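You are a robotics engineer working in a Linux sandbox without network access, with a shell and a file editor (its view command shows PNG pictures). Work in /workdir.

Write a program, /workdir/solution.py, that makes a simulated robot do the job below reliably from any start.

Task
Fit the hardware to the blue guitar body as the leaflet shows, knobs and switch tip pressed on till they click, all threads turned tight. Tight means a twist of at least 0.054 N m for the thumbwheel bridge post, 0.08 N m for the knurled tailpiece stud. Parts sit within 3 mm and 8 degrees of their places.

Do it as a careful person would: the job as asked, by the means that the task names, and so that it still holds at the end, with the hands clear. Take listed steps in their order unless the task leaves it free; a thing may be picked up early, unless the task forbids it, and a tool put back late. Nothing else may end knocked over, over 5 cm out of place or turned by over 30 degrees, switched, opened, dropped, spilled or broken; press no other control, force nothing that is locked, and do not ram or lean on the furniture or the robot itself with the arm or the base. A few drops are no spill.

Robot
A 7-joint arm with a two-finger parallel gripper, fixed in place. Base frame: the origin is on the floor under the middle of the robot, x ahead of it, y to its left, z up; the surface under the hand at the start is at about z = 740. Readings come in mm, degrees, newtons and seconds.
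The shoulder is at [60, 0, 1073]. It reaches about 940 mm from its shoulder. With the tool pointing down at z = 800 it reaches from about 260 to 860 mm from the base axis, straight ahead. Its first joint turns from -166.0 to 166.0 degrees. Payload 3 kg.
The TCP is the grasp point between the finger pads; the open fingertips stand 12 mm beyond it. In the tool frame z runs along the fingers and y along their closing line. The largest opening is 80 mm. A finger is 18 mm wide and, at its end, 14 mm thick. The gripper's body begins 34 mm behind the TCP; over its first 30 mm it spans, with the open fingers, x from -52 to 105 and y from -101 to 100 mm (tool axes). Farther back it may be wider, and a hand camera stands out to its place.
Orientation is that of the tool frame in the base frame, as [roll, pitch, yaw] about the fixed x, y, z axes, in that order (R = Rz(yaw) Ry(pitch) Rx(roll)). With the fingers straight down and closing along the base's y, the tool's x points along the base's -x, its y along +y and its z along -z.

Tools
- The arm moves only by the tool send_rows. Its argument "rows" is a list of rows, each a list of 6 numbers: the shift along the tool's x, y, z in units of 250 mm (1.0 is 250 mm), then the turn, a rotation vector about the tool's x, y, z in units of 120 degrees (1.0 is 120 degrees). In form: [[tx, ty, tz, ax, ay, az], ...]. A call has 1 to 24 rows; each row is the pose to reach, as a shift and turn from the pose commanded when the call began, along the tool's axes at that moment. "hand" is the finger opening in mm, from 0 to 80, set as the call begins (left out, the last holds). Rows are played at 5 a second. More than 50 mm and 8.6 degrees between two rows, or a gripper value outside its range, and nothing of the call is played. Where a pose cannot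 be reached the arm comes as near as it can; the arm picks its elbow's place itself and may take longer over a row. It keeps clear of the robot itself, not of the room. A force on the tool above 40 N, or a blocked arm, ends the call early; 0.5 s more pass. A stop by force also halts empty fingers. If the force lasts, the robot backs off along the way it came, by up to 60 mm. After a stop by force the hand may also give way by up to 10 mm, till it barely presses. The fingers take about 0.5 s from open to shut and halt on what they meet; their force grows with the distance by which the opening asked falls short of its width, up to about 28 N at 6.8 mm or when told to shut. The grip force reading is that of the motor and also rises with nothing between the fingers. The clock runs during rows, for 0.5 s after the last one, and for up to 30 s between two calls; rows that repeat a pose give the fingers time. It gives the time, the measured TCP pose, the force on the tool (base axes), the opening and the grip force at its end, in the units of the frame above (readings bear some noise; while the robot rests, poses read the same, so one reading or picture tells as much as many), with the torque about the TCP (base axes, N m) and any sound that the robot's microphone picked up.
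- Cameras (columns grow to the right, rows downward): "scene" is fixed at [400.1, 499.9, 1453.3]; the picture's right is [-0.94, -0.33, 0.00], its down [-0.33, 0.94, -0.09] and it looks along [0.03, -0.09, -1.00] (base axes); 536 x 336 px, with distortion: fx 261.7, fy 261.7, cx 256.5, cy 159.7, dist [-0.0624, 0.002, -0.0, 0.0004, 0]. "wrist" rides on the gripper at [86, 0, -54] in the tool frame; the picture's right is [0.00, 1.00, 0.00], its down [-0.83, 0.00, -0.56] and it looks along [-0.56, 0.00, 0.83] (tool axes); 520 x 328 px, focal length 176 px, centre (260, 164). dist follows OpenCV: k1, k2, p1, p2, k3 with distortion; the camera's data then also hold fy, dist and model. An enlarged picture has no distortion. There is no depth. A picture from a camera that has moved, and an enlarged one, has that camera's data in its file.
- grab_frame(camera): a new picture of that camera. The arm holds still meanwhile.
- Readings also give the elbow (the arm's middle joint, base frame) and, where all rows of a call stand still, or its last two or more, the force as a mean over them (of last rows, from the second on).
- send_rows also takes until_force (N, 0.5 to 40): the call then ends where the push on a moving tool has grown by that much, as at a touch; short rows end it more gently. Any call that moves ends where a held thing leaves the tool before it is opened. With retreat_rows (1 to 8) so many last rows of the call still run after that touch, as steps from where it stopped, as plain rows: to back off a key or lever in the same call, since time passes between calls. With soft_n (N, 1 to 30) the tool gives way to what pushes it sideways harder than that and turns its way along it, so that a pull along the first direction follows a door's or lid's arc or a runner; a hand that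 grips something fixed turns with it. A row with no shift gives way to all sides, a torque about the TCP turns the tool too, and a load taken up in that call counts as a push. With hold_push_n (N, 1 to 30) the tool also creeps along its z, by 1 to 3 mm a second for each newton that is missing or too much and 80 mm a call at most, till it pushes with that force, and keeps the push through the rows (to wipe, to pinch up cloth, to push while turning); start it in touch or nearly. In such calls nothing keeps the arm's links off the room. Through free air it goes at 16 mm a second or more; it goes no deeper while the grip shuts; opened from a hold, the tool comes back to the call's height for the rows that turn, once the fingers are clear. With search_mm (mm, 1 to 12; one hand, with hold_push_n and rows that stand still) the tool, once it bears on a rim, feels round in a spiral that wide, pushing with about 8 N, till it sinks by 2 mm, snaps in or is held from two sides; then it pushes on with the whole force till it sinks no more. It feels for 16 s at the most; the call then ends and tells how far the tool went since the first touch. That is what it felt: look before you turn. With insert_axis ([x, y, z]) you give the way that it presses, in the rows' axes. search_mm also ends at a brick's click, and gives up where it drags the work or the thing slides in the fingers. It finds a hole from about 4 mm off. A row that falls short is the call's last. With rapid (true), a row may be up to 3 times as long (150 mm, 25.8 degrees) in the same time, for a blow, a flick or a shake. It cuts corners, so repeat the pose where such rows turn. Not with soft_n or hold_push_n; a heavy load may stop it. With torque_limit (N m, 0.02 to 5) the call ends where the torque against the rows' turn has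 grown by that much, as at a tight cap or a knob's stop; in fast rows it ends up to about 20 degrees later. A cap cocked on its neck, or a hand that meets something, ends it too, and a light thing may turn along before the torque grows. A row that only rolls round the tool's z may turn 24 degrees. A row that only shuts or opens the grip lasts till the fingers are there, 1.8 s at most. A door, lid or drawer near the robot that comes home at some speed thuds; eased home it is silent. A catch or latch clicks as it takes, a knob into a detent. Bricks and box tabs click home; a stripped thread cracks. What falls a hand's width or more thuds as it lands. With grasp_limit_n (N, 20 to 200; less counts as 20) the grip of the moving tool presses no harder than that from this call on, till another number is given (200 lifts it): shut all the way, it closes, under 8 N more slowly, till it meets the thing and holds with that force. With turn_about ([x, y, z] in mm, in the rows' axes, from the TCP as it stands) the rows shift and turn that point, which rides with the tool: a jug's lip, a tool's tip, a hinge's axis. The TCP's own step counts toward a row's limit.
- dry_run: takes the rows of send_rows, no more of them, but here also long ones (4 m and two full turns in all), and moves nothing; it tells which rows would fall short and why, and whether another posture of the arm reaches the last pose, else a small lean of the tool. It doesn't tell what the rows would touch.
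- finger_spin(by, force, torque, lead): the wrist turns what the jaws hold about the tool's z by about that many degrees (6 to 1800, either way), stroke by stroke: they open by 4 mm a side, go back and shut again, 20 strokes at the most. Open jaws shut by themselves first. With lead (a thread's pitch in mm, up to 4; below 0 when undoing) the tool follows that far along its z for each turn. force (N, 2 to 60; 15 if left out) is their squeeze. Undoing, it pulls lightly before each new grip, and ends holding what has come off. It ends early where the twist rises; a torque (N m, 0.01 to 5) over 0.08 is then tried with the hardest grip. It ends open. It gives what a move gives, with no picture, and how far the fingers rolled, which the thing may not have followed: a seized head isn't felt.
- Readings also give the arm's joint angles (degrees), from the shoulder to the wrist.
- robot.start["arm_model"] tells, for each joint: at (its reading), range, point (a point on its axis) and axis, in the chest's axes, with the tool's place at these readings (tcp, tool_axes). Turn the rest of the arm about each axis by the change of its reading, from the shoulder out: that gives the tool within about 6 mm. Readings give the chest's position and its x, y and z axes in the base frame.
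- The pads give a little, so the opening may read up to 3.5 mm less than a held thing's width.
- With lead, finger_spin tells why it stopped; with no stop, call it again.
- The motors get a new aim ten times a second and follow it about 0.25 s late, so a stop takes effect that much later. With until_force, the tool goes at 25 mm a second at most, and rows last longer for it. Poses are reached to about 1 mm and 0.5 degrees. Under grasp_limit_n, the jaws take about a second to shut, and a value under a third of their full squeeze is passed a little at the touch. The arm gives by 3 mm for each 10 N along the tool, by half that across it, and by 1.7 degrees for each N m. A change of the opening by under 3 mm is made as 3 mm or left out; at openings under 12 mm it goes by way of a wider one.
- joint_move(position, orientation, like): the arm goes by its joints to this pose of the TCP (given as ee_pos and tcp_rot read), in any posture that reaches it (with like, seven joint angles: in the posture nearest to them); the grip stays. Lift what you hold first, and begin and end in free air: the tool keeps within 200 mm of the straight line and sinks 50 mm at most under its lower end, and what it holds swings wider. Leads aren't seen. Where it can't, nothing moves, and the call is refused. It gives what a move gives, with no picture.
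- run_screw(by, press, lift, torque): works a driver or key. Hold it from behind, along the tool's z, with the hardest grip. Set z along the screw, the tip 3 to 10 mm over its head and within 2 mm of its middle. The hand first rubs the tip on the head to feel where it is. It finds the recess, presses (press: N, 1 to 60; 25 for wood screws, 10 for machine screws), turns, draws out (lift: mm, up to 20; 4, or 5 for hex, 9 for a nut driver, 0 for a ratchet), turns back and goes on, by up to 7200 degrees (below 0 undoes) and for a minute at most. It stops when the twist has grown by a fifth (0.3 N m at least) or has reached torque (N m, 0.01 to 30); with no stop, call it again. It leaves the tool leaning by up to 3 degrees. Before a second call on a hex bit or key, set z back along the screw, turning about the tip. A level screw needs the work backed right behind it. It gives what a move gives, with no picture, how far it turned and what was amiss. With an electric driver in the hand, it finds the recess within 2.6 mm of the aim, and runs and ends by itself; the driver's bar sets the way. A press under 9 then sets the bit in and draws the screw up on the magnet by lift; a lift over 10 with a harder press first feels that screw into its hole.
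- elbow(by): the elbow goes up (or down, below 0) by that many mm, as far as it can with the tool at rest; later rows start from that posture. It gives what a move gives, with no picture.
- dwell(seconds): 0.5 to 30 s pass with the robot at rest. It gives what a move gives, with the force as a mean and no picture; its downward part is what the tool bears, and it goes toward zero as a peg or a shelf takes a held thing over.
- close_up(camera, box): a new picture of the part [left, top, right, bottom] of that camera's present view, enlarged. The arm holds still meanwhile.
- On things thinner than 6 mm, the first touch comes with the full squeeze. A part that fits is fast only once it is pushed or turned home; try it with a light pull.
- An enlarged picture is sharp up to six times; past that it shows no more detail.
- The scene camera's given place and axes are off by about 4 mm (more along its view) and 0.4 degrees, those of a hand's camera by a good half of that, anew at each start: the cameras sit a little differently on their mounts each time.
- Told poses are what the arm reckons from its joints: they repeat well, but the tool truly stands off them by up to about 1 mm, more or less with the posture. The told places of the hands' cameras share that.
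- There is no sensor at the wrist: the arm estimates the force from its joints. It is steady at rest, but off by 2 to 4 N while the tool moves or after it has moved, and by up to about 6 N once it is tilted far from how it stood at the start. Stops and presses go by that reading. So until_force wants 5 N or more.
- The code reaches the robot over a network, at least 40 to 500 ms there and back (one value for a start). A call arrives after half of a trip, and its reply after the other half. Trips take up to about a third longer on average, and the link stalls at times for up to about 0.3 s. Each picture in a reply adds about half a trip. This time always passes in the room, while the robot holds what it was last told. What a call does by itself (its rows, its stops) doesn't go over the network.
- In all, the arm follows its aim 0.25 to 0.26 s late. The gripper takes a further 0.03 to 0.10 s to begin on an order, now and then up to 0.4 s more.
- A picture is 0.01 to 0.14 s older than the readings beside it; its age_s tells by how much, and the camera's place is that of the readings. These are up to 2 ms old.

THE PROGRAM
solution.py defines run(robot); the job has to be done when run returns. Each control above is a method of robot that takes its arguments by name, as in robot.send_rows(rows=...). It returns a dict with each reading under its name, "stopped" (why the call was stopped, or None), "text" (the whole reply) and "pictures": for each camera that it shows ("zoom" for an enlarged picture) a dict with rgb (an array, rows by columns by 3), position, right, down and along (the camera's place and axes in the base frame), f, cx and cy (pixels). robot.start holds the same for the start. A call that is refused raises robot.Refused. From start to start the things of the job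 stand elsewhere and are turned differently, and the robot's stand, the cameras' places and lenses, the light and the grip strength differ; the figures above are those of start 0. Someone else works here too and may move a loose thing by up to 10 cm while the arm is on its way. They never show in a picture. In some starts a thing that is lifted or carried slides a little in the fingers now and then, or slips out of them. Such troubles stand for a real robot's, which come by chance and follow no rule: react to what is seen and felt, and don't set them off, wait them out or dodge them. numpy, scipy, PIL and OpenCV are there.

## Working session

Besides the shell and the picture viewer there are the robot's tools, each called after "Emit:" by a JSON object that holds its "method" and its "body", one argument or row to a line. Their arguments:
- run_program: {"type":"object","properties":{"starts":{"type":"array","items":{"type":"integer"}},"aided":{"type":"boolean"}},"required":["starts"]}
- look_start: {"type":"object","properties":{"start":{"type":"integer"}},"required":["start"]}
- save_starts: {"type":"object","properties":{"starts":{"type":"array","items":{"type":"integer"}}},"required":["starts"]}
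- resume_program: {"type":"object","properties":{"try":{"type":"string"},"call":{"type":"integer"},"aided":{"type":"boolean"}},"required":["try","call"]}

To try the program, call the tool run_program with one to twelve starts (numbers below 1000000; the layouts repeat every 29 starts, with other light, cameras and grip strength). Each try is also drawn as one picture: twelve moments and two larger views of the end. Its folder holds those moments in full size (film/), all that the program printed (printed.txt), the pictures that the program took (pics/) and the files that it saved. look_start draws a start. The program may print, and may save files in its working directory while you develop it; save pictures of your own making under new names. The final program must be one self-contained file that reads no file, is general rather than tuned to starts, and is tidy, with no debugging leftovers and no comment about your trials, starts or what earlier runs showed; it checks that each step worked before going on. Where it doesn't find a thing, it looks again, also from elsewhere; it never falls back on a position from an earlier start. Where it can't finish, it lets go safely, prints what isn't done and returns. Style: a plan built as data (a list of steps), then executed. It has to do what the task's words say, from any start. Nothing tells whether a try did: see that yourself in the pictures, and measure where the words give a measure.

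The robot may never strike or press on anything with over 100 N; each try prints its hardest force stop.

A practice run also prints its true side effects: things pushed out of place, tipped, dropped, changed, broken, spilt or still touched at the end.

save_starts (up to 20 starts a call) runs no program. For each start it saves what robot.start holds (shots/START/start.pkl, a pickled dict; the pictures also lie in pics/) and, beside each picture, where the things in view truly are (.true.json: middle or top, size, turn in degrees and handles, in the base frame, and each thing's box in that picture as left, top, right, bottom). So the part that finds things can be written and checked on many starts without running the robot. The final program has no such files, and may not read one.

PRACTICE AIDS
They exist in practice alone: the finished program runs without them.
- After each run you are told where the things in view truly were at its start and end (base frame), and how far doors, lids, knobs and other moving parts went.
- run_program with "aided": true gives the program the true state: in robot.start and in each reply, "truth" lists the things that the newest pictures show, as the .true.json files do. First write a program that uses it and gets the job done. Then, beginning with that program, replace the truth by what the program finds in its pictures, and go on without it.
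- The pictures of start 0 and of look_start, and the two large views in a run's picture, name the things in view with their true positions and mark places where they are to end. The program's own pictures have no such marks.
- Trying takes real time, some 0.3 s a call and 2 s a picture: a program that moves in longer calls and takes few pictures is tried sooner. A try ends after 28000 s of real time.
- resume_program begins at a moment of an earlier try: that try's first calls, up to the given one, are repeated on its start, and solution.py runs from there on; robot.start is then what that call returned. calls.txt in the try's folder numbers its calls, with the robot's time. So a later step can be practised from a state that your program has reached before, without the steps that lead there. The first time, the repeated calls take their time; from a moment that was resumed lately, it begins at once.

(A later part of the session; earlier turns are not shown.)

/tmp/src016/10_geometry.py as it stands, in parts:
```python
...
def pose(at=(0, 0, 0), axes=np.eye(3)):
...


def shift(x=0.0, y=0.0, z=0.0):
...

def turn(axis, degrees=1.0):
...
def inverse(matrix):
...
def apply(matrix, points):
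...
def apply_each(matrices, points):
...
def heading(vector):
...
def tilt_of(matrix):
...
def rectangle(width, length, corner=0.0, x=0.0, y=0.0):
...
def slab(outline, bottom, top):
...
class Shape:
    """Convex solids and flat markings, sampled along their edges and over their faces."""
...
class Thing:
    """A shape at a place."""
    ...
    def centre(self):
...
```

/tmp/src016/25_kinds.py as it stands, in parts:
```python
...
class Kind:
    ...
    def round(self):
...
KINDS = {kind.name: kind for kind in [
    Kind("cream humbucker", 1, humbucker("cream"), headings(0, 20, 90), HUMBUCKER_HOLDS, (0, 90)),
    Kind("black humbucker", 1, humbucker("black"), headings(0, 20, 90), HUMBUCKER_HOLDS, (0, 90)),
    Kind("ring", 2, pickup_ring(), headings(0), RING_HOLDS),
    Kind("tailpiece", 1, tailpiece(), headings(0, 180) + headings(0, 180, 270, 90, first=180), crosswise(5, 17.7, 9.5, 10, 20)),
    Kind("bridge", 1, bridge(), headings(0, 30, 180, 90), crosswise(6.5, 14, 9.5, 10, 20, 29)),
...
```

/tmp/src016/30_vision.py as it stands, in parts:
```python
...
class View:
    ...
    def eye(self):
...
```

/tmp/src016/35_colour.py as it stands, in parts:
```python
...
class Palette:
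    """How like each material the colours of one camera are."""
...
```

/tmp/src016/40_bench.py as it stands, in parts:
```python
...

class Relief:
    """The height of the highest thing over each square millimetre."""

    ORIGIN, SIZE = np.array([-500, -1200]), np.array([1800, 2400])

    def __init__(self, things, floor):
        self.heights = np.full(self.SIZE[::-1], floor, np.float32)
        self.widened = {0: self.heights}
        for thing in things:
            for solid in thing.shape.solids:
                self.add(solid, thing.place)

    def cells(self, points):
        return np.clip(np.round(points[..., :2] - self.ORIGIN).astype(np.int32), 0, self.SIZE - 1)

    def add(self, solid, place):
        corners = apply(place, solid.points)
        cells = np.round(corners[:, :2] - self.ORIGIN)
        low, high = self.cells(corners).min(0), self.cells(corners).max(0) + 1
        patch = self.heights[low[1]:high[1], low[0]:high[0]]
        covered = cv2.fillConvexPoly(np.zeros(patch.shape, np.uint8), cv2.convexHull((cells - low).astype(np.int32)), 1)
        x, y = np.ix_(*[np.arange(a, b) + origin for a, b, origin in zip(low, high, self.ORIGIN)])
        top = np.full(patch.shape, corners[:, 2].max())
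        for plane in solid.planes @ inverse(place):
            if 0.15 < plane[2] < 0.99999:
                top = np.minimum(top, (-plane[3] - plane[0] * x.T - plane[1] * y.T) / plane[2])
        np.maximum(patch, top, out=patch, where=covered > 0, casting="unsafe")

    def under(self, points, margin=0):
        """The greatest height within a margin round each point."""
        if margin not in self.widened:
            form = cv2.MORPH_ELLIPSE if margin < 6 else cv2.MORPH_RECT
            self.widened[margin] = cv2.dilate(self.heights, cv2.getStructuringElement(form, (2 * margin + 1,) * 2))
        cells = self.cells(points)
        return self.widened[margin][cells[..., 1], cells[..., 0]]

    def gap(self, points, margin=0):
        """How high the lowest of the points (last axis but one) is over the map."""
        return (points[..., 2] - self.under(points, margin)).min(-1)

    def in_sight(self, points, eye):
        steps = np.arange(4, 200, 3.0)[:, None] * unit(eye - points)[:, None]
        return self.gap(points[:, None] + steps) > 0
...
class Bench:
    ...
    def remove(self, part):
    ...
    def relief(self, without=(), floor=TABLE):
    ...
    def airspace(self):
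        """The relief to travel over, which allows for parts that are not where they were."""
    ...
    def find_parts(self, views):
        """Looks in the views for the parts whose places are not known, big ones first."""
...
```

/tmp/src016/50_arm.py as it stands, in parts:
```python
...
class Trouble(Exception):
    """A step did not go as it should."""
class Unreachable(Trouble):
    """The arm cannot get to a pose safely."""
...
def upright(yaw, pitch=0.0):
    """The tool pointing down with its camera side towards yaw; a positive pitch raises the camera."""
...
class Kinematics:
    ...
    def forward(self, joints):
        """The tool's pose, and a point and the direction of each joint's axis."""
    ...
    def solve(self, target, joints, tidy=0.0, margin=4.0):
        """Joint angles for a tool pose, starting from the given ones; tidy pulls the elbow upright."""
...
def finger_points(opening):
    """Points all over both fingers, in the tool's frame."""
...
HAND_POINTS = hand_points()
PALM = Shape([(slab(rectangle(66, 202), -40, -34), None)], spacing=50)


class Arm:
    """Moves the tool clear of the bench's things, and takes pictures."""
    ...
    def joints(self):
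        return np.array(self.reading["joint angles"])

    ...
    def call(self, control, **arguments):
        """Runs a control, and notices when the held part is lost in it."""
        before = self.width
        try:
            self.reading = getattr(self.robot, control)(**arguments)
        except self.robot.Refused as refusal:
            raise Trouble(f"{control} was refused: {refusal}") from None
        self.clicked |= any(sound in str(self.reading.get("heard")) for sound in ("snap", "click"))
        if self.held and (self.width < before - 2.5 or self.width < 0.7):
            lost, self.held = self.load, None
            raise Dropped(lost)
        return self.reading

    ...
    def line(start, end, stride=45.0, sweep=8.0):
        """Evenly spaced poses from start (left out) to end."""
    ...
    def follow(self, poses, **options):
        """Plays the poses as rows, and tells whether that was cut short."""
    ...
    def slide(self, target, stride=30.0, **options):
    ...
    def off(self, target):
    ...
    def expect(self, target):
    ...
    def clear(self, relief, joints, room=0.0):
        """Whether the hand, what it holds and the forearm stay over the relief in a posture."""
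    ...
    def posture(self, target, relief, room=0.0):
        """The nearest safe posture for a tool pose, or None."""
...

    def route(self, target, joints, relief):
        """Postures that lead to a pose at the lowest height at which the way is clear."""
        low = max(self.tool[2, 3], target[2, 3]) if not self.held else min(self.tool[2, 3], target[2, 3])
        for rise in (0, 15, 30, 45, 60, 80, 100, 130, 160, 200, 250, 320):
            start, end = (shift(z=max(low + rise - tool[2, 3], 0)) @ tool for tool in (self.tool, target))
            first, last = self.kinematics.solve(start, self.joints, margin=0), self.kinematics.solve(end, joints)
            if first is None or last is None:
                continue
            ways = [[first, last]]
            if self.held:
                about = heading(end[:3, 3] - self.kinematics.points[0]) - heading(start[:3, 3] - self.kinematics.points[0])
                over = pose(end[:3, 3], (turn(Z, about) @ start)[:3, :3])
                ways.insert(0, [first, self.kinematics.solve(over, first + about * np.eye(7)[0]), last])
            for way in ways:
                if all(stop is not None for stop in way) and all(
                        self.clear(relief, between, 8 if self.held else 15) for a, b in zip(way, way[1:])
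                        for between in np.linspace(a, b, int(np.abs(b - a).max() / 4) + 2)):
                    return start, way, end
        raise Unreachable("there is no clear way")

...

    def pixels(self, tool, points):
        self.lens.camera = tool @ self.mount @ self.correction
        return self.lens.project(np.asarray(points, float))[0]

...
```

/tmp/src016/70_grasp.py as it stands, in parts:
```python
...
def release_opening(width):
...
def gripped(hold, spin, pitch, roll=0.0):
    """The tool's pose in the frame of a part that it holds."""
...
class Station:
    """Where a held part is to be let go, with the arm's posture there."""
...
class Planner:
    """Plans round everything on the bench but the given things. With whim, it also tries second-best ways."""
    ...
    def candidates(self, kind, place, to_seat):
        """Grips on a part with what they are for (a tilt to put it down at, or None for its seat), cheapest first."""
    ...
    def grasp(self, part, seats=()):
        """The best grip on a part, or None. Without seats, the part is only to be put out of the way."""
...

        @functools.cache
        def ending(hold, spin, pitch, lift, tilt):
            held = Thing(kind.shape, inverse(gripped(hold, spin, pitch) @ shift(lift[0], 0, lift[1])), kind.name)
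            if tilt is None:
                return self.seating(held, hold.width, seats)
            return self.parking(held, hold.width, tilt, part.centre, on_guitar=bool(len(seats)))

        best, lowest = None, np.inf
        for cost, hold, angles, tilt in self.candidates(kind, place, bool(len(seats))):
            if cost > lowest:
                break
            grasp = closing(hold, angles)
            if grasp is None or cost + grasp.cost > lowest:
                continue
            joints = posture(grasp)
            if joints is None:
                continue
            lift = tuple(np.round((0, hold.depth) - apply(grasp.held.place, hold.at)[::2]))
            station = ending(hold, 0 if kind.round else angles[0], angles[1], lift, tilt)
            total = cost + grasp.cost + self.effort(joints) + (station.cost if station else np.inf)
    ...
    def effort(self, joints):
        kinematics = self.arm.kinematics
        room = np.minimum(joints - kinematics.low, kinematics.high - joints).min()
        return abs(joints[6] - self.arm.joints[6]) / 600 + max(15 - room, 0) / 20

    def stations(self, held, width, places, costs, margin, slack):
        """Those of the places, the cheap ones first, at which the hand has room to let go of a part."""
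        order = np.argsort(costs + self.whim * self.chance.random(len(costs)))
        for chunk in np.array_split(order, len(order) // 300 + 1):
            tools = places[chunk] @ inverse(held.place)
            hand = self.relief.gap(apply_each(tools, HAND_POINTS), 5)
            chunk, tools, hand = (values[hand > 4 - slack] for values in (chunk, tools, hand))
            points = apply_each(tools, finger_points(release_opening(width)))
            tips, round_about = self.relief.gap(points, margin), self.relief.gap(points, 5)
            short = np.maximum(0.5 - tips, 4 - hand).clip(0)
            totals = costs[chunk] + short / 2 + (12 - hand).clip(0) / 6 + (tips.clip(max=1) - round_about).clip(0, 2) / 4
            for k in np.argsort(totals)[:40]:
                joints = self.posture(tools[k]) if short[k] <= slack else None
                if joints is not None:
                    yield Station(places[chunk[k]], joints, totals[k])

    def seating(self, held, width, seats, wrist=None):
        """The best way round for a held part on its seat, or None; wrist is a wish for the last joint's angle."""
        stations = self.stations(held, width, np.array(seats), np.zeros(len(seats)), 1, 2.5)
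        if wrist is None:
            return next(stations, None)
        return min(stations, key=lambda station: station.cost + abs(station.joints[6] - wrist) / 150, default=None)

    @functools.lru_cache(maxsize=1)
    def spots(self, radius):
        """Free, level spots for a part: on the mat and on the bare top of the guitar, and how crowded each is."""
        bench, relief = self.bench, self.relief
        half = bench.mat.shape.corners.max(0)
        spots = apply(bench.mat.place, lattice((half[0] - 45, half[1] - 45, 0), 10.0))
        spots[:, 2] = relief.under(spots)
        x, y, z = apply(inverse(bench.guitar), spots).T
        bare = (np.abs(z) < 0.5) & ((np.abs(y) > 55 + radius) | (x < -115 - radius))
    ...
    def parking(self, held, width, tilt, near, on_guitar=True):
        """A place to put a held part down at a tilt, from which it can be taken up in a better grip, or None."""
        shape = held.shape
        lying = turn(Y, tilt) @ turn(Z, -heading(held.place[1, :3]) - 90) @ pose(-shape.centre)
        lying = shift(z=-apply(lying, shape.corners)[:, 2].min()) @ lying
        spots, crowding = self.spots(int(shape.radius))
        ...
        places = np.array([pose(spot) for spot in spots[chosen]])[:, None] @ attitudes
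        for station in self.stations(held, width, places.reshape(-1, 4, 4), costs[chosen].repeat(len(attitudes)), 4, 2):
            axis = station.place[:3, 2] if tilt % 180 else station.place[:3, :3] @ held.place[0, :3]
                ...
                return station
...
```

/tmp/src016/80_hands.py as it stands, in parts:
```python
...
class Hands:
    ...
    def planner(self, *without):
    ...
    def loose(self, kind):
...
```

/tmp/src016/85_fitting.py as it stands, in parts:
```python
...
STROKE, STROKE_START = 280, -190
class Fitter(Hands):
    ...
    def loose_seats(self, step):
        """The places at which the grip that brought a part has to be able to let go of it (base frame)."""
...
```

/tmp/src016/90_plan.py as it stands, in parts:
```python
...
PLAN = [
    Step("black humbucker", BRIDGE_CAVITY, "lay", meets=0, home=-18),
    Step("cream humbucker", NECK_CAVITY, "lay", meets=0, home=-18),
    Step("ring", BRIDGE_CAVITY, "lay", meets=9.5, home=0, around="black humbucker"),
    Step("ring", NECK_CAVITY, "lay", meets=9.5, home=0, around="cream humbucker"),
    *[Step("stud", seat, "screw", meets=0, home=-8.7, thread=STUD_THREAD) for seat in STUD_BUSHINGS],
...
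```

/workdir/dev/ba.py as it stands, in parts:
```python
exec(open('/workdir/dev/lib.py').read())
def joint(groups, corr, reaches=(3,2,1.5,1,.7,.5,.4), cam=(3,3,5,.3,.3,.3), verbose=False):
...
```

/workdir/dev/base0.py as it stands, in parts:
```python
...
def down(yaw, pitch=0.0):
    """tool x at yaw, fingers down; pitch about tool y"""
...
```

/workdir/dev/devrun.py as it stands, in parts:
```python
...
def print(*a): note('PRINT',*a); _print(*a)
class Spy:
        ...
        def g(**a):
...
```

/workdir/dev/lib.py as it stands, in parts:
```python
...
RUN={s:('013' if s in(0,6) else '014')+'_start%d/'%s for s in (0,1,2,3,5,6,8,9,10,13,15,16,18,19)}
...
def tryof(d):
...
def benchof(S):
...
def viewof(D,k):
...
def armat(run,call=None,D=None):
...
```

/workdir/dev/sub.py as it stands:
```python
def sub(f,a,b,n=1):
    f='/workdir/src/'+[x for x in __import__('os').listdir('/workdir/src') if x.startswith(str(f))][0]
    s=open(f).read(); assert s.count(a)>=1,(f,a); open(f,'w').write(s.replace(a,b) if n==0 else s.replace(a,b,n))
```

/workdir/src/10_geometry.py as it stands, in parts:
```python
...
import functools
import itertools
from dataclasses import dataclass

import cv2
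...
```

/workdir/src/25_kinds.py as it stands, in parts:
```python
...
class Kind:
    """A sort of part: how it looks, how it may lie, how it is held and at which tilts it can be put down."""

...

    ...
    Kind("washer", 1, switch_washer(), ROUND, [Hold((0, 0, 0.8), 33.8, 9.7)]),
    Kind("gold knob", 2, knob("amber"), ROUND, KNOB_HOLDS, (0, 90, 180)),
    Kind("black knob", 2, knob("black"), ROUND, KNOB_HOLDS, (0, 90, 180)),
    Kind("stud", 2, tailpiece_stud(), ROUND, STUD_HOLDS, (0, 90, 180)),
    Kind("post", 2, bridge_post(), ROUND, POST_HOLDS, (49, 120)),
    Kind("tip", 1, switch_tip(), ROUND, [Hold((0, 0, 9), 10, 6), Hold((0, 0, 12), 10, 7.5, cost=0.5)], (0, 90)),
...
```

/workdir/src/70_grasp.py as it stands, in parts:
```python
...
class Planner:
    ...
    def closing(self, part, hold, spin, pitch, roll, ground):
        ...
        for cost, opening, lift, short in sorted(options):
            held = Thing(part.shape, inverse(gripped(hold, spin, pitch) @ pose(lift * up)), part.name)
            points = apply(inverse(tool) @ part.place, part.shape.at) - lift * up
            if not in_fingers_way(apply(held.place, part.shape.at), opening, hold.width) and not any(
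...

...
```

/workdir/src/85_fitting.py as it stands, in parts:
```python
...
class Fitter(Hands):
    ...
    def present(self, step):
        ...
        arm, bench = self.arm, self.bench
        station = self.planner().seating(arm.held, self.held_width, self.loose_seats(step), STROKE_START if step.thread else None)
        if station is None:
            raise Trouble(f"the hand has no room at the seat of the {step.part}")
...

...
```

```bash
cd /workdir && cat > /tmp/e1.py <<'EOF'
exec(open('/workdir/dev/sub.py').read())
# ---- relief
s=open('/workdir/src/40_bench.py').read()
a=s.index('class Relief:'); b=s.index('    def gap(self')
s=s[:a]+'''class Relief:
    """The height of the highest thing over each square millimetre, kept in tenths of a millimetre."""

    ORIGIN, SIZE = np.array([-450, -1050]), np.array([1500, 2100])

    def __init__(self, things, floor):
        self.widened = {0: np.full(self.SIZE, 10 * floor, np.int16)}
        for thing in things:
            for solid in thing.shape.solids:
                self.add(solid, thing.place)

    def cells(self, points):
        return tuple(np.clip(points[..., k] - (self.ORIGIN[k] - 0.5), 0, self.SIZE[k] - 1).astype(int) for k in (0, 1))

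    def add(self, solid, place):
        corners = apply(place, solid.points)
        x, y = (np.arange(cells.min(), cells.max() + 1) for cells in self.cells(corners))
        patch = self.widened[0][x[0]:x[-1] + 1, y[0]:y[-1] + 1]
        outline = cv2.convexHull(np.int32(np.round(corners[:, :2] - self.ORIGIN) - (x[0], y[0])))
        covered = cv2.fillConvexPoly(np.zeros(patch.shape[::-1], np.uint8), outline, 1).T
        x, y = np.ix_(x + self.ORIGIN[0], y + self.ORIGIN[1])
        top = corners[:, 2].max()
        for plane in solid.planes @ inverse(place):
            if 0.15 < plane[2] < 0.99999:
                top = np.minimum(top, (-plane[3] - plane[0] * x - plane[1] * y) / plane[2])
        np.maximum(patch, np.round(10 * top), out=patch, where=covered > 0, casting="unsafe")

    def under(self, points, margin=0):
        """The greatest height within a margin round each point."""
        if margin not in self.widened:
            form = cv2.MORPH_ELLIPSE if margin < 6 else cv2.MORPH_RECT
            self.widened[margin] = cv2.dilate(self.widened[0], cv2.getStructuringElement(form, (2 * margin + 1,) * 2))
        return self.widened[margin][self.cells(points)] / 10

'''+s[b:]
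open('/workdir/src/40_bench.py','w').write(s)
# ---- route
s=open('/workdir/src/50_arm.py').read()
a=s.index('    def route(self'); b=s.index('    def pixels(self')
s=s[:a]+'''    def lifted(self, stop, height):
        """A stop (a tool pose with its posture) raised to a height, if the arm gets that high."""
        tool = shift(z=max(height - stop.tool[2, 3], 0)) @ stop.tool
        joints = self.kinematics.solve(tool, stop.joints, margin=0)
        return stop if joints is None else Stop(tool, joints)

    def leg(self, first, last, stride, height):
        """Stops from one (left out) to another, evenly spaced in the joints, that keep the tool up at a height."""
        count = int((np.abs(last.joints - first.joints) / stride).max()) + 1
        return [self.lifted(Stop(self.kinematics.forward(joints)[0], joints), height)
                for joints in np.linspace(first.joints, last.joints, count + 1)[1:-1]] + [last]

    def route(self, target, joints, relief):
        """The lowest clear way to a pose: its first stop, stops to carry a part through, and stops to swing through."""
        low = min(self.tool[2, 3], target[2, 3]) if self.held else max(self.tool[2, 3], target[2, 3])
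        first, last = Stop(self.tool, self.joints), Stop(target, joints)
        about = heading(target[:3, 3] - self.kinematics.points[0]) - heading(self.tool[:3, 3] - self.kinematics.points[0])
        for height in low + np.array([0, 15, 30, 45, 60, 80, 100, 130, 160, 200, 250, 320]):
            first, last = self.lifted(first, height), self.lifted(last, height)
            ways = [([], self.leg(first, last, HOP, height))]
            over = pose(last.tool[:3, 3], (turn(Z, about) @ first.tool)[:3, :3])
            over = Stop(over, self.kinematics.solve(over, first.joints + about * np.eye(7)[0]))
            if self.held and over.joints is not None and np.abs([first.joints, over.joints])[:, (2, 4)].max() < 35:
                ways.insert(0, (self.leg(first, over, HOP / 5, height), self.leg(over, last, HOP, height)))
            for carried, swung in ways:
                if all(self.clear(relief, between, 8 if self.held else 15)
                       for a, b in itertools.pairwise(stop.joints for stop in (first, *carried, *swung))
                       for between in np.linspace(a, b, int(np.abs(b - a).max() / 4) + 2)):
                    return first, carried, swung
        raise Unreachable("there is no clear way")

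    def travel(self, target, joints, relief):
        """Goes up, across and down to a pose. A held part is taken across slowly."""
        first, carried, swung = self.route(target, joints, relief)
        if self.off(first.tool) > 1:
            self.slide(first.tool)
        if carried:
            self.follow([row for a, b in itertools.pairwise([first, *carried]) for row in self.line(a.tool, b.tool, 35)])
            self.expect(carried[-1].tool)
        for stop in swung:
            self.swing_to(*stop)
        if swung[-1].tool[2, 3] > target[2, 3] + 0.5:
            self.slide(target)

    def swing_to(self, target, joints):
        """Goes to a pose by the joints or, where the robot will not, in a straight line."""
        angles = Rotation.from_matrix(target[:3, :3]).as_euler("xyz", degrees=True)
        try:
            self.call("joint_move", position=target[:3, 3].tolist(), orientation=angles.tolist(), like=joints.tolist())
        except Unreachable:
            self.follow(self.line(self.tool, target, 30, 5))
        self.expect(target)

'''+s[b:]
open('/workdir/src/50_arm.py','w').write(s)
sub(50,'raise Trouble(f"{control} was refused','raise Unreachable(f"{control} was refused')
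sub(50,'''PALM = Shape([(slab(rectangle(66, 202), -40, -34), None)], spacing=50)
''','''PALM = Shape([(slab(rectangle(66, 202), -40, -34), None)], spacing=50)
HOP = np.array([50, 25, 25, 35, 30, 25, 130])
Stop = collections.namedtuple("Stop", "tool joints")
''')
# ---- planner
sub(70,'''        return abs(joints[6] - self.arm.joints[6]) / 600 + max(15 - room, 0) / 20
''','''        contortion = abs(joints[2]) / 40 + max(abs(joints[4]) - 30, 0) / 60
        return abs(joints[6] - self.arm.joints[6]) / 600 + max(15 - room, 0) / 20 + contortion
''')
s=open('/workdir/src/70_grasp.py').read()
a=s.index('    def stations(self'); b=s.index('    @functools.lru_cache(maxsize=1)')
s=s[:a]+'''    def roomy(self, held, width, places, costs, margin, slack):
        """Those of the places, the cheap ones first, at which the hand has room to let go of a part."""
        order = np.argsort(costs + self.whim * self.chance.random(len(costs)))
        for chunk in np.array_split(order, len(order) // 300 + 1):
            tools = places[chunk] @ inverse(held.place)
            for points in (HAND_POINTS[::15], HAND_POINTS):
                hand = self.relief.gap(apply_each(tools, points), 5)
                chunk, tools, hand = (values[hand > 4 - slack] for values in (chunk, tools, hand))
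            points = apply_each(tools, finger_points(release_opening(width)))
            tips, round_about = self.relief.gap(points, margin), self.relief.gap(points, 5)
            short = np.maximum(0.5 - tips, 4 - hand).clip(0)
            totals = costs[chunk] + short / 2 + (12 - hand).clip(0) / 6 + (tips.clip(max=1) - round_about).clip(0, 2) / 4
            yield from [(places[chunk[k]], totals[k]) for k in np.argsort(totals) if short[k] <= slack][:24]

    def stations(self, held, places, tries):
        """Those of the first few places (with their costs) that the arm can bring a held part to."""
        for place, cost in itertools.islice(places, tries):
            joints = self.posture(place @ inverse(held.place))
            if joints is not None:
                yield Station(place, joints, cost + self.effort(joints))

    def seating(self, held, width, seats, wrist=None):
        """The best way round for a held part on its seat, or None; wrist is a wish for the last joint's angle."""
        stations = self.stations(held, self.roomy(held, width, np.array(seats), np.zeros(len(seats)), 1, 2.5), 24)
        return min(stations, default=None,
                   key=lambda station: station.cost + (0 if wrist is None else abs(station.joints[6] - wrist) / 120))

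'''+s[b:]
a=s.index('        for station in self.stations(held, width, places.reshape')
s=s[:a]+'''        places = self.roomy(held, width, places.reshape(-1, 4, 4), costs[chosen].repeat(len(attitudes)), 4, 2)

        def handy(place):
            axis = place[:3, 2] if tilt % 180 else place[:3, :3] @ held.place[0, :3]
            again = pose(apply(place, shape.centre)) @ upright(heading(axis), -30 if tilt else 0) @ shift(z=-6)
            return self.relief.gap(apply(again, HAND_POINTS), 8) > 4 and self.posture(again) is not None

        stations = self.stations(held, (option for option in itertools.islice(places, 200) if handy(option[0])), 40)
        return min(itertools.islice(stations, 8), default=None, key=lambda station: station.cost)
'''
open('/workdir/src/70_grasp.py','w').write(s)
sub(70,'''        best, lowest = None, np.inf
        for cost, hold, angles, tilt in self.candidates(kind, place, bool(len(seats))):
            if cost > lowest:
                break
''','''        best, lowest, deadline = None, np.inf, time.process_time() + 25
        for cost, hold, angles, tilt in self.candidates(kind, place, bool(len(seats))):
            if cost > lowest - 0.3 or time.process_time() > deadline - 20 * (best is not None):
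                break
''')
sub(10,'import itertools\n','import itertools\nimport time\n')
sub(25,'STUD_HOLDS, (0, 90, 180))','STUD_HOLDS, (0, 90, 120, 180))')
sub(25,'POST_HOLDS, (49, 120))','POST_HOLDS, (49, 62, 120))')
sub(25,'KNOB_HOLDS, (0, 90, 180))','KNOB_HOLDS, (0, 22, 90, 180))',0)
sub(25,'at which tilts it can be put down."""','at which tilts it can be let go."""')
sub(85,'''        station = self.planner().seating(arm.held, self.held_width, self.loose_seats(step), STROKE_START if step.thread else None)
''','''        wrist = STROKE_START if step.thread and tilt_of(arm.held.place) > 176 else None
        station = self.planner().seating(arm.held, self.held_width, self.loose_seats(step), wrist)
''')
EOF
python /tmp/e1.py && cat > dev/t_plan.py <<'EOF'
# t_plan.py RUN:call:name ... : offline planning + routing from the state at the last picture before a call
exec(open('/workdir/dev/lib.py').read()); import resource; cv2.setNumThreads(1)
def state_at(D,call):
    return [p for p in D['pics'] if p[0]<=call+6 and p[3]][-1][3]
def rt(arm,target,joints,relief):
    t=time.time()
    try: first,carried,swung=arm.route(target,joints,relief)
    except Trouble as e: print('     route FAIL',e); return
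    print('     route z%.0f->%.0f top %.0f carried %d swung %d %.1fs'%(arm.tool[2,3],target[2,3],max(s.tool[2,3] for s in [first,*swung]),len(carried),len(swung),time.time()-t))
def put(arm,tool,joints):
    arm.reading={**arm.reading,'ee_pos':tool[:3,3].tolist(),'tcp_rot':Rotation.from_matrix(tool[:3,:3]).as_euler('xyz',degrees=True).tolist(),'joint angles':list(joints)}
def chain(arm,b,p,step,whim=0):
    seats=np.array([b.guitar@shift(*step.seat,step.meets-3.5 if step.thread else step.home)@turn(Z,y) for y in KINDS[p.name].yaws])
    for k in range(5):
        t=time.time(); g=Planner(arm,b,[p],whim).grasp(p,seats); t=time.time()-t
        if g is None: print('   T%.0f NONE %.1fs'%(tilt_of(p.place),t)); return
        print('   T%.0f at %s c%.1f w%.0f pitch%.0f side%.0f q%s %.1fs'%(tilt_of(p.place),p.centre.round(),g.cost,g.width,np.degrees(np.arcsin(g.tool[2,0])),np.degrees(np.arcsin(g.tool[2,1])),g.joints.round().astype(int).tolist(),t))
        arm.held=None; rt(arm,pose(45*g.away)@g.tool,g.joints,b.airspace()); up=shift(z=30)@g.tool; q=arm.kinematics.solve(up,g.joints); put(arm,up,g.joints if q is None else q); arm.held=g.held; b.remove(p)
        st=g.parking or Planner(arm,b).seating(g.held,g.width,seats); tool=shift(z=25 if g.parking else 45)@st.place@inverse(g.held.place)
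        print('     -> %s T%.0f pitch%.0f z%.0f q%s'%('park' if g.parking else 'seat',tilt_of(st.place),np.degrees(np.arcsin(tool[2,0])),st.place[2,3],st.joints.round().astype(int).tolist())); rt(arm,tool,st.joints,b.airspace())
        put(arm,tool,arm.kinematics.solve(tool,st.joints)); arm.held=None
        if g.parking is None: return
        T=round(tilt_of(st.place)); T2={('stud',120):90,('post',62):49}.get((p.name,T),0 if T==22 else T); c=apply(st.place,p.shape.centre); low=apply(st.place,p.shape.corners)[:,2].min()
        P=pose(c)@turn(Z,heading(st.place[:3,2]))@turn(Y,T2)@pose(-p.shape.centre) if KINDS[p.name].round else st.place; p.place=shift(z=low-apply(P,p.shape.corners)[:,2].min())@P; b.loose.append(p)
if __name__=='__main__':
  for a in sys.argv[1:]:
    run,call,k=a.split(':'); call=int(call); D=tryof(run); b=benchof(state_at(D,call)); arm=armat(run,call,D); step=PLAN[int(k)]
    p=max([p for p in b.loose if p.name==step.part],key=lambda p:tilt_of(p.place)); print(a,p.name); chain(arm,b,p,step)
  print('rss',resource.getrusage(0).ru_maxrss//1024)
EOF
export OMP_NUM_THREADS=1; python dev/t_plan.py 016_start1:558:7 016_start3:358:5 016_start5:828:11 016_start16x:0:0 2>&1 | tail -n 40; grep -E "STEP|pick" runs/016_start18/notes.txt | sed -n 9,20p | cut -c1-100
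```

```text
016_start1:558:7 post
   T120 at [131. 797. 747.] c0.4 w17 pitch-0 side-0 q[85, 81, 0, 33, 0, 66, -44] 1.6s
     route z828->800 top 828 carried 0 swung 1 0.0s
     -> park T120 pitch60 z797 q[70, 40, 0, 102, 0, 37, -50]
     route z785->814 top 985 carried 9 swung 4 0.2s
   T120 at [280. 618. 791.] c0.5 w17 pitch45 side-0 q[79, 65, 0, 57, -28, 94, -34] 2.1s
     route z814->844 top 974 carried 0 swung 5 0.1s
     -> park T49 pitch-56 z785 q[65, 47, 0, 89, 28, 59, -133]
     route FAIL there is no clear way
Traceback (most recent call last):
  File "/workdir/dev/t_plan.py", line 28, in <module>
    p=max([p for p in b.loose if p.name==step.part],key=lambda p:tilt_of(p.place)); print(a,p.name); chain(arm,b,p,step)
                                                                                                     ~~~~~^^^^^^^^^^^^^^
  File "/workdir/dev/t_plan.py", line 21, in chain
    put(arm,tool,arm.kinematics.solve(tool,st.joints)); arm.held=None
    ~~~^^^^^^^^^^^^^^^^^^^^^^^^^^^^^^^^^^^^^^^^^^^^^^^
  File "/workdir/dev/t_plan.py", line 11, in put
    arm.reading={**arm.reading,'ee_pos':tool[:3,3].tolist(),'tcp_rot':Rotation.from_matrix(tool[:3,:3]).as_euler('xyz',degrees=True).tolist(),'joint angles':list(joints)}
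                                                                                                                                                             ~~~~^^^^^^^^
TypeError: 'NoneType' object is not iterable
#221 p52 t393 STEP 4 stud
#228 p54 t403 pick stud 0 w 14.8 28.8 cost 0 tool [0 0 -1] held [0 0 -1] [0 -0 24] park None
#310 p60 t613 STEP 5 stud
#317 p62 t621 pick stud 0 w 14.8 28.8 cost 0 tool [-0 -0 -1] held [0 0 -1] [-0 -0 24] park None
#322 p63 t628 at pick < fetch < carry_out < _carry2
#336 p66 t646 STEP 5 stud
#362 p73 t681 pick stud 88 w 14.8 23.8 cost 1.8 tool [-0.36 0 -0.93] held [0.92 0 -0.38] [-18.6 -0 1
#387 p77 t723 pick stud 0 w 14.8 28.8 cost 0 tool [0 -0 -1] held [0 0 -1] [0 -0 24] park None
#463 p83 t919 STEP 6 post
#470 p85 t930 pick post 0 w 4 18 cost 0 tool [-0 -0 -1] held [0 0 -1] [0 -0 25.5] park None
#548 p91 t1123 STEP 7 post
#555 p93 t1134 pick post 90 w 16.7 30.7 cost 0.5 tool [0.38 -0 -0.93] held [-0.92 0 -0.38] [9.1 -0 1
```

```bash
cd /workdir && grep -E "pick post" runs/016_start1/notes.txt | cut -c1-150; cat > /tmp/t.py <<'EOF'
import sys; sys.argv=['x']; exec(open('/workdir/dev/t_plan.py').read().split("if __name__")[0])
run='016_start1'; D=tryof(run); b=benchof(state_at(D,558)); arm=armat(run,558,D); step=PLAN[7]
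p=max([p for p in b.loose if p.name==step.part],key=lambda p:tilt_of(p.place))
seats=np.array([b.guitar@shift(*step.seat,-3.5)@turn(Z,y) for y in KINDS[p.name].yaws])
P=Planner(arm,b,[p]); g=P.grasp(p,seats); print(g.tool.round(2),g.held.place.round(2),g.parking.place.round(2),(g.parking.place@inverse(g.held.place)).round(2),sep='\n')
EOF
OMP_NUM_THREADS=1 python /tmp/t.py
```

```text
#476 p85 t912 pick post 0 w 4 18 cost 0 tool [-0 -0 -1] held [0 0 -1] [-0 -0 25.5] park None
#557 p93 t1097 pick post 120 w 16.7 30.7 cost 0.4 tool [-0 -0 -1] held [-0.87 0 0.5] [8.7 -0 1.5] park 120
#590 p99 t1151 pick post 120 w 16.7 30.7 cost 0.3 tool [0.61 -0 -0.8] held [-0.99 0 -0.13] [9.2 -0 8.7] park 49
#622 p105 t1210 pick post 120 w 16.7 30.7 cost 0.3 tool [0.61 -0 -0.8] held [-0.99 0 -0.13] [9.2 -0 8.7] park 49
#696 p124 t1388 pick post 120 w 16.7 30.7 cost 0.5 tool [0.7 -0 -0.71] held [-0.97 0 -0.26] [8.5 -0 10.2] park 49
#730 p130 t1448 pick post 120 w 16.7 30.7 cost 0.5 tool [0.7 -0 -0.71] held [-0.97 0 -0.26] [8.5 -0 10.2] park 49
#761 p134 t1503 pick post 120 w 16.7 30.7 cost 0.5 tool [0.71 -0 -0.71] held [-0.97 0 -0.26] [8.5 -0 10.2] park 49
#795 p140 t1561 pick post 120 w 16.7 30.7 cost 0.3 tool [0.61 -0 -0.8] held [-0.99 0 -0.13] [9.2 -0 8.7] park 49
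[[ 6.3000e-01 -7.8000e-01 -0.0000e+00  1.3248e+02]
 [-7.8000e-01 -6.3000e-01  0.0000e+00  7.9548e+02]
 [-0.0000e+00 -0.0000e+00 -1.0000e+00  7.5472e+02]
 [ 0.0000e+00  0.0000e+00  0.0000e+00  1.0000e+00]]
[[ 0.5   0.   -0.87  8.66]
 [ 0.    1.    0.   -0.  ]
 [ 0.87 -0.    0.5   1.5 ]
 [ 0.    0.    0.    1.  ]]
[[-2.5000e-01  8.7000e-01 -4.3000e-01  2.8481e+02]
 [ 4.3000e-01  5.0000e-01  7.5000e-01  6.0906e+02]
 [ 8.7000e-01  0.0000e+00 -5.0000e-01  7.9733e+02]
 [ 0.0000e+00  0.0000e+00  0.0000e+00  1.0000e+00]]
[[ 2.5000e-01  8.7000e-01 -4.3000e-01  2.8330e+02]
 [-4.3000e-01  5.0000e-01  7.5000e-01  6.1168e+02]
 [ 8.7000e-01  0.0000e+00  5.0000e-01  7.8908e+02]
 [ 0.0000e+00  0.0000e+00  0.0000e+00  1.0000e+00]]
```

```bash
cd /workdir && cat > /tmp/e2.py <<'EOF'
exec(open('/workdir/dev/sub.py').read())
sub(70,'''            held = Thing(part.shape, inverse(gripped(hold, spin, pitch) @ pose(lift * up)), part.name)
''','''            grip = gripped(hold, 0 if KINDS[part.name].round else spin, pitch) @ pose(lift * up)
            held = Thing(part.shape, inverse(grip), part.name)
''')
EOF
python /tmp/e2.py; export OMP_NUM_THREADS=1; python dev/t_plan.py 016_start1:558:7 016_start3:358:5 016_start5:828:11 016_start18:555:7 016_start18:362:5 2>&1 | tail -n 60
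```

```text
016_start1:558:7 post
   T120 at [131. 797. 747.] c0.4 w17 pitch-0 side-0 q[85, 81, 0, 33, 0, 66, -44] 1.5s
     route z828->800 top 828 carried 0 swung 1 0.0s
     -> park T120 pitch-0 z797 q[70, 40, 0, 102, 0, 37, -50]
     route z785->824 top 824 carried 9 swung 1 0.0s
   T120 at [280. 618. 791.] c0.5 w17 pitch45 side-0 q[79, 65, 0, 57, -28, 94, -34] 1.6s
     route z824->844 top 844 carried 0 swung 3 0.0s
     -> park T49 pitch-26 z785 q[65, 47, 0, 89, 28, 59, -133]
     route z829->823 top 829 carried 1 swung 2 0.0s
   T49 at [280. 618. 793.] c0.5 w4 pitch49 side-0 q[81, 42, 0, 102, -70, 52, -46] 0.7s
     route z823->847 top 847 carried 0 swung 4 0.0s
     -> seat T0 pitch-0 z780 q[60, 24, 0, 132, 0, 24, -46]
     route z832->851 top 851 carried 0 swung 3 0.0s
016_start3:358:5 stud
   T91 at [ 52. 541. 757.] c0.6 w15 pitch-31 side-0 q[139, 43, -39, 125, -10, 25, 110] 5.3s
     route z837->809 top 837 carried 0 swung 3 0.0s
     -> park T0 pitch60 z783 q[73, 67, 0, 57, -29, 109, -28]
     route z794->833 top 854 carried 0 swung 4 0.0s
   T0 at [342. 525. 795.] c0.0 w15 pitch0 side0 q[62, 32, 0, 117, 0, 32, -163] 0.3s
     route z833->852 top 852 carried 0 swung 4 0.0s
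     -> seat T0 pitch-0 z780 q[38, 23, 0, 134, 0, 23, -170]
     route z837->849 top 849 carried 3 swung 1 0.0s
016_start5:828:11 gold knob
   T87 at [187. 466. 752.] c0.4 w25 pitch-5 side0 q[74, 27, 2, 139, 17, 12, -75] 1.5s
     route z832->805 top 832 carried 0 swung 2 0.0s
     -> park T22 pitch60 z789 q[73, 54, 0, 83, -50, 85, -37]
     route z790->824 top 824 carried 5 swung 3 0.0s
   T0 at [388. 526. 791.] c0.0 w25 pitch0 side0 q[58, 36, 0, 111, 0, 33, -167] 0.3s
     route z824->844 top 859 carried 0 swung 2 0.0s
     -> seat T0 pitch0 z786 q[39, 42, 0, 99, 0, 39, -163]
     route z829->845 top 845 carried 2 swung 1 0.0s
016_start18:555:7 post
   T90 at [ 80. 684. 748.] c0.5 w17 pitch22 side-0 q[92, 59, 0, 73, -17, 66, -35] 2.2s
     route z831->799 top 831 carried 0 swung 2 0.0s
     -> park T49 pitch-18 z750 q[80, 40, 0, 109, 30, 38, -124]
     route z784->788 top 814 carried 4 swung 2 0.0s
   T49 at [124. 601. 758.] c0.0 w4 pitch34 side-0 q[92, 40, -1, 108, -51, 45, -47] 1.7s
     route z788->815 top 815 carried 0 swung 3 0.0s
     -> seat T0 pitch-15 z780 q[51, 32, 1, 120, 29, 19, -65]
     route z800->853 top 853 carried 0 swung 3 0.0s
016_start18:362:5 stud
   T88 at [216. 739. 756.] c1.8 w15 pitch-21 side0 q[78, 53, 0, 92, 3, 14, -5] 2.5s
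     route z836->809 top 836 carried 0 swung 2 0.0s
     -> park T0 pitch67 z784 q[80, 70, 0, 56, -51, 102, -43]
     route z794->832 top 832 carried 4 swung 4 0.0s
   T0 at [343. 594. 796.] c0.0 w15 pitch0 side0 q[64, 40, 0, 102, 0, 39, -161] 0.3s
     route z832->853 top 853 carried 0 swung 3 0.0s
     -> seat T0 pitch0 z780 q[56, 35, 0, 112, 0, 34, -155]
     route z838->849 top 849 carried 2 swung 1 0.0s
rss 248
```

```bash
cd /workdir && sed -n '/STEP 1 /,$p' runs/016_start13/notes.txt | grep -v " found \| measured" | cut -c1-140 | head -n 24; echo; sed -n '/#640/,$p' runs/016_start18/notes.txt | grep -v " measured" | cut -c1-140 | head -n 30
```

```text
#107 p28 t174 STEP 1 cream humbucker
#115 p30 t184 inspect cream humbucker ([549.2 -52.2 760.2] 19 [0.82 0.55 1.3])
#115 p30 t184 pick cream humbucker 19 w 69.5 80 cost 0 tool [0.33 0.02 -0.94] held [0 0 -1] [0 -0 31.5] park None
#120 p31 t192 glance [0.1 0.2 0] 526 964
#126 p31 t202 at call < follow < travel < present < lay
#126 p31 t202 PRINT Trouble: the cream humbucker slipped out of the fingers.
#126 p31 t202 PRINT The cream humbucker is not where it was.
#137 p33 t220 STEP 1 cream humbucker
#231 p60 t340 at find < fetch < carry_out < _carry2
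#231 p60 t340 PRINT Trouble: no cream humbucker can be found.
#241 p62 t385 STEP 1 cream humbucker
#324 p86 t484 at find < fetch < carry_out < _carry2
#324 p86 t484 PRINT Trouble: no cream humbucker can be found.
#460 p125 t703 STEP 1 cream humbucker
#539 p148 t822 at find < fetch < carry_out < _carry2
#539 p148 t822 PRINT Trouble: no cream humbucker can be found.
#549 p150 t870 STEP 1 cream humbucker
#636 p174 t963 at find < fetch < carry_out < _carry2
#636 p174 t963 PRINT Trouble: no cream humbucker can be found.
#638 p174 t965 PRINT Trouble: the things on the bench could not be made out.
#640 p174 t970 PRINT Trouble: the things on the bench could not be made out.
#642 p174 t973 STEP 1 cream humbucker
#719 p197 t1085 at find < fetch < carry_out < _carry2
#719 p197 t1085 PRINT Trouble: no cream humbucker can be found.

#640 p108 t1322 at call < swing_to < travel < park < fetch
#640 p108 t1322 PRINT Trouble: joint_move was refused: it found no way there; nothing moved.
#644 p109 t1330 grip [0 0.2 -0] [0 -0.2 -0] (0.69 0.69)
#699 p124 t1442 found bridge [346 736 755] 0 1.42
#699 p124 t1442 found tailpiece [273 787 759] 9 1.2
#699 p124 t1442 found washer [591 159 758] 0 1.99
#699 p124 t1442 found gold knob [211 597 756] 0 1.82
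#699 p124 t1442 found gold knob [263 668 756] 0 1.62
#699 p124 t1442 found black knob [157 666 755] 0 1.17
#699 p124 t1442 found black knob [59 638 752] 29 1.28
#699 p124 t1442 found tip [606 112 757] 0 1.37
#776 p148 t1594 STEP 7 post
#850 p172 t1718 at find < fetch < carry_out < _carry2
#850 p172 t1718 PRINT Trouble: no post can be found.
#860 p174 t1743 STEP 7 post
#935 p198 t1862 at find < fetch < carry_out < _carry2
#935 p198 t1862 PRINT Trouble: no post can be found.
#937 p198 t1872 PRINT Trouble: the things on the bench could not be made out.
#939 p198 t1876 PRINT Trouble: the things on the bench could not be made out.
#941 p198 t1878 STEP 7 post
#1015 p222 t1995 at find < fetch < carry_out < _carry2
#1015 p222 t1995 PRINT Trouble: no post can be found.
#1025 p224 t2020 STEP 7 post
#1102 p248 t2141 at find < fetch < carry_out < _carry2
#1102 p248 t2141 PRINT Trouble: no post can be found.
#1113 p250 t2170 PRINT Not done: post, bridge, tailpiece, gold knob, gold knob, black knob, black knob, washer, tip.
#1113 p250 t2170 END cpu 248
```

```bash
cd /workdir && export OMP_NUM_THREADS=1; python dev/see.py 016_start13 34 35 36 016_start18 149 150 151
```

```text
(no output)
```

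View /tmp/o.png

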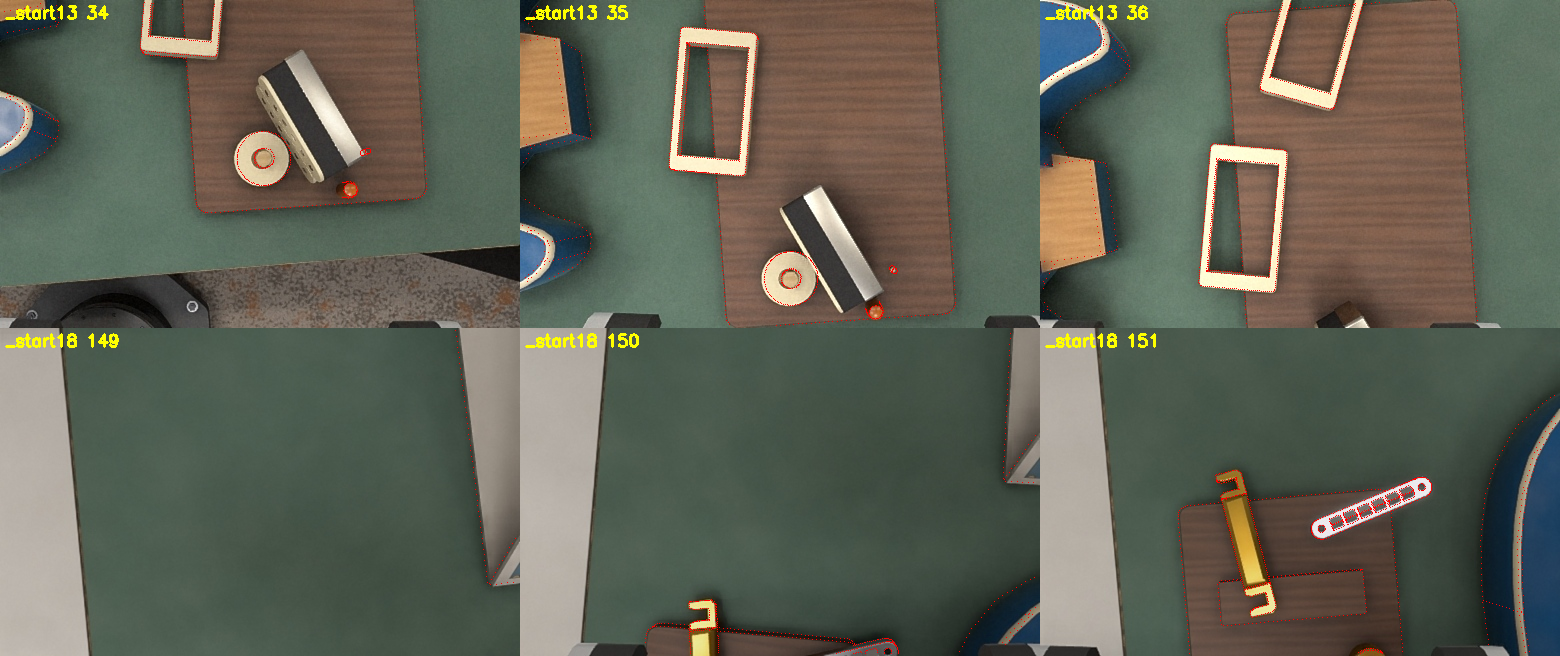

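```bash
cd /workdir && grep -A9 "def humbucker" src/20_models.py; cat > /tmp/t.py <<'EOF'
exec(open('/workdir/dev/lib.py').read()); cv2.setNumThreads(1)
def note(*a): print(*a)
def pal(D):
    k=[i for i,p in enumerate(D['pics']) if p[3] and p[3]['others']][0]
    return Palette(viewof(D,max(k-2,1)))
_loc=Bench.locate
def loc(self,kind,views,centre,reach,without=()):
    s=_loc(self,kind,views,centre,reach,without); print('  seed',kind.name,centre.round(),s and (s.part.centre.round(),round(tilt_of(s.part.place)),np.round([s.area,s.edges,s.merit],2))); return s
Bench.locate=loc
for run,ks in (('016_start13',range(34,37)),('016_start18',range(149,173))):
    D=tryof(run); V=[viewof(D,k) for k in ks]; b=benchof(V[0].state); b.palette=pal(D); t=time.time(); b.find_parts(V); print(time.time()-t)
EOF
OMP_NUM_THREADS=1 python /tmp/t.py
```

```text
def humbucker(colour):
    solids = [(slab(rectangle(38, 70, 2), 0, 10), None), (slab(rectangle(37.5, 69.5, 5), 10, 25.5), "black")]
    solids += [(slab(rectangle(18.8, 69.6, 9.39, x=x), 25.5, 27.3), colour) for x in (-9.5, 9.5)]
    poles = [(level(circle(2.2, x, 10.2 * k - 25.5), 27.6), Z, "chrome") for x in (-9.5, 9.5) for k in range(6)]
    return Shape(solids, poles)


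def pickup_ring():
    rim = rectangle(49, 91, 2.5)
    solids = []
  seed cream humbucker [510.  35. 763.] (array([513.,  37., 774.]), 0, array([0.22, 0.32, 0.32]))
  seed cream humbucker [510.  35. 763.] (array([513.,  37., 774.]), 0, array([0.22, 0.32, 0.32]))
  seed cream humbucker [498.   7. 763.] (array([509.,  39., 769.]), 84, array([0.33, 0.57, 0.4 ]))
11.57255244255066
  seed post [324. 559. 796.] None
  seed post [644. 443. 796.] (array([644., 444., 824.]), 17, array([ 0.23,  0.19, -0.16]))
  seed post [604. 483. 796.] (array([603., 479., 789.]), 131, array([ 0.21,  0.17, -0.12]))
  seed post [323. 560. 796.] (array([326., 559., 793.]), 62, array([0.08, 0.45, 0.36]))
  seed post [643. 442. 796.] (array([642., 443., 831.]), 167, array([ 0.26,  0.15, -0.15]))
  seed post [522. 567. 796.] (array([521., 567., 801.]), 6, array([ 0.23,  0.08, -0.17]))
  seed post [329. 521. 796.] None
7.851836204528809
```

```bash
cd /workdir && cat dev/t_loc.py dev/t_locrep.py | cut -c1-220; sed -n 40,49p src/20_models.py
```

```text
exec(open('/workdir/dev/lib.py').read())
cv2.setNumThreads(1)
rng=np.random.default_rng(0); only=os.environ.get('K','').split(',')
for s in map(int,sys.argv[1:]):
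    D=loadrun(s); b=loadbench(s,D); R=[]; t0=time.time()
    b.loose=[Thing(KINDS[n].shape,P,n) for n,P in pickle.load(open(f'/tmp/loose{s}.pkl','rb'))]
    b.loose=[p for p in b.loose if p.name=='tip' or cmp(p,truths(D))[0]<12]
    for t,P in D['parts']:
        if only!=[''] and t['name'] not in only: continue
        k=KINDS[KN[t['name']]]; c=np.array(t['centre'])
        g=b.locate(k,P,c+rng.uniform(-3,3,3),(7,7,9),[p for p in b.loose if p.name==k.name and np.linalg.norm(p.centre-c)<14])
        R.append((t,g and (g.part.place,g.part.centre-c,g.area,g.edges,g.merit)))
    pickle.dump((R,time.time()-t0),open(f'/tmp/loc{s}.pkl','wb'))
exec(open('/workdir/dev/lib.py').read())
from collections import defaultdict
E=defaultdict(list); ims=[]; T=0
for s in RUN:
    R,dt=pickle.load(open(f'/tmp/loc{s}.pkl','rb')); T+=dt; D=None
    bias=np.median([g[1] for t,g in R if g] or [[0,0,0]],0)
    for i,(t,g) in enumerate(R):
        if g: e=g[1]-bias; dtilt=tilt_of(g[0])-t['tilt']; dy=0 if KINDS[KN[t['name']]].round else (heading(g[0][:3,0])-t['yaw']+90)%180-90
        if not g or np.linalg.norm(e)>2 or abs(dtilt)>5:
            print(s,t['name'],'tilt',round(t['tilt']),*(['got %.0f'%tilt_of(g[0]),e.round(1),'a%.2f e%.2f m%.2f'%g[2:]] if g else ['none']))
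            D=D or loadrun(s); V=[P for u,P in D['parts'] if u==t][0]
            im=np.hstack([cv2.resize(draw(v,[(KINDS[KN[t['name']]].shape,g[0])] if g else [],2),(310,196),interpolation=cv2.INTER_AREA) for v in V]); cv2.putText(im,f"{s} {t['name']}",(3,14),0,.5,(255,255,0)); ims.append
        else: E[t['name']].append([*e,dtilt,*g[2:]])
for n,e in E.items(): e=np.array(e); print('%-7s'%n,len(e),'sd',e[:,:4].std(0).round(1),'mean z,tilt',e[:,2:4].mean(0).round(1),'min aem',e[:,4:].min(0).round(2))
print('time',round(T),'bad',len(ims))
if ims: save('/tmp/o.png',tile(ims[:21],3))
def tailpiece():
    """The slots open towards +x."""
    bar = np.vstack([slab(rectangle(17.7, 63.4), 0, 8), level(rectangle(16.6, 63), 10), level(rectangle(14, 62), 11.4),
                     level(rectangle(10, 60), 12)])
    hook = ([(-8.9, 31.7), (8.9, 31.7), (8.9, 35.3), (5.7, 36.8), (-8.9, 36.8)],
            [(-8.9, 36.8), (-4.6, 36.8), (-4.6, 45.1), (-8.9, 45.1)],
            [(-8.9, 45.1), (5.7, 45.1), (8.9, 46.6), (8.9, 50.5), (-6.2, 50.5), (-8.9, 47.5)])
    return Shape([(bar, "gold")] + [(slab(np.array(piece) * (1, side), 0, 5.3), "gold") for piece in hook for side in (1, -1)])
```

```bash
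cd /workdir && export OMP_NUM_THREADS=1; mkdir -p /tmp/keep && cp /tmp/loc*.pkl /tmp/keep/; t(){ K=hbC,hbB python dev/t_loc.py 0 1 2 3 5 6 8 & K=hbC,hbB python dev/t_loc.py 9 10 13 15 16 18 19; wait; python dev/t_locrep.py; }; t; sed -i 's/solids = \[(slab(rectangle(38, 70, 2), 0, 10), None)/solids = [(slab(rectangle(38, 70, 2), 0, 10), "chrome")/' src/20_models.py; sed -i 's/headings(0, 20, 90), HUMBUCKER_HOLDS, (0, 90))/headings(0, 20, 180, 90), HUMBUCKER_HOLDS, (0, 30, 90, 112))/' src/25_kinds.py; t; python /tmp/t.py | head -n 5; cp /tmp/keep/*.pkl /tmp/
```

```text
hbC     14 sd [0.2 0.3 0.2 0.5] mean z,tilt [-0.1 -0.1] min aem [0.82 0.48 1.2 ]
hbB     14 sd [0.2 0.3 0.2 0.6] mean z,tilt [0.1 0.3] min aem [0.75 0.51 1.17]
time 68 bad 0
hbC     14 sd [0.2 0.3 0.2 0.5] mean z,tilt [-0.1 -0.1] min aem [0.79 0.48 1.19]
hbB     14 sd [0.2 0.3 0.2 0.6] mean z,tilt [0.1 0.3] min aem [0.74 0.51 1.16]
time 84 bad 0
  seed cream humbucker [510.  35. 763.] (array([511.,  39., 771.]), 90, array([0.56, 0.42, 0.57]))
  seed cream humbucker [510.  35. 763.] (array([511.,  39., 771.]), 90, array([0.56, 0.42, 0.57]))
  seed cream humbucker [498.   7. 763.] (array([509.,  39., 769.]), 84, array([0.55, 0.57, 0.61]))
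found cream humbucker [509.  39. 769.] 84 0.61
13.636720895767212
```

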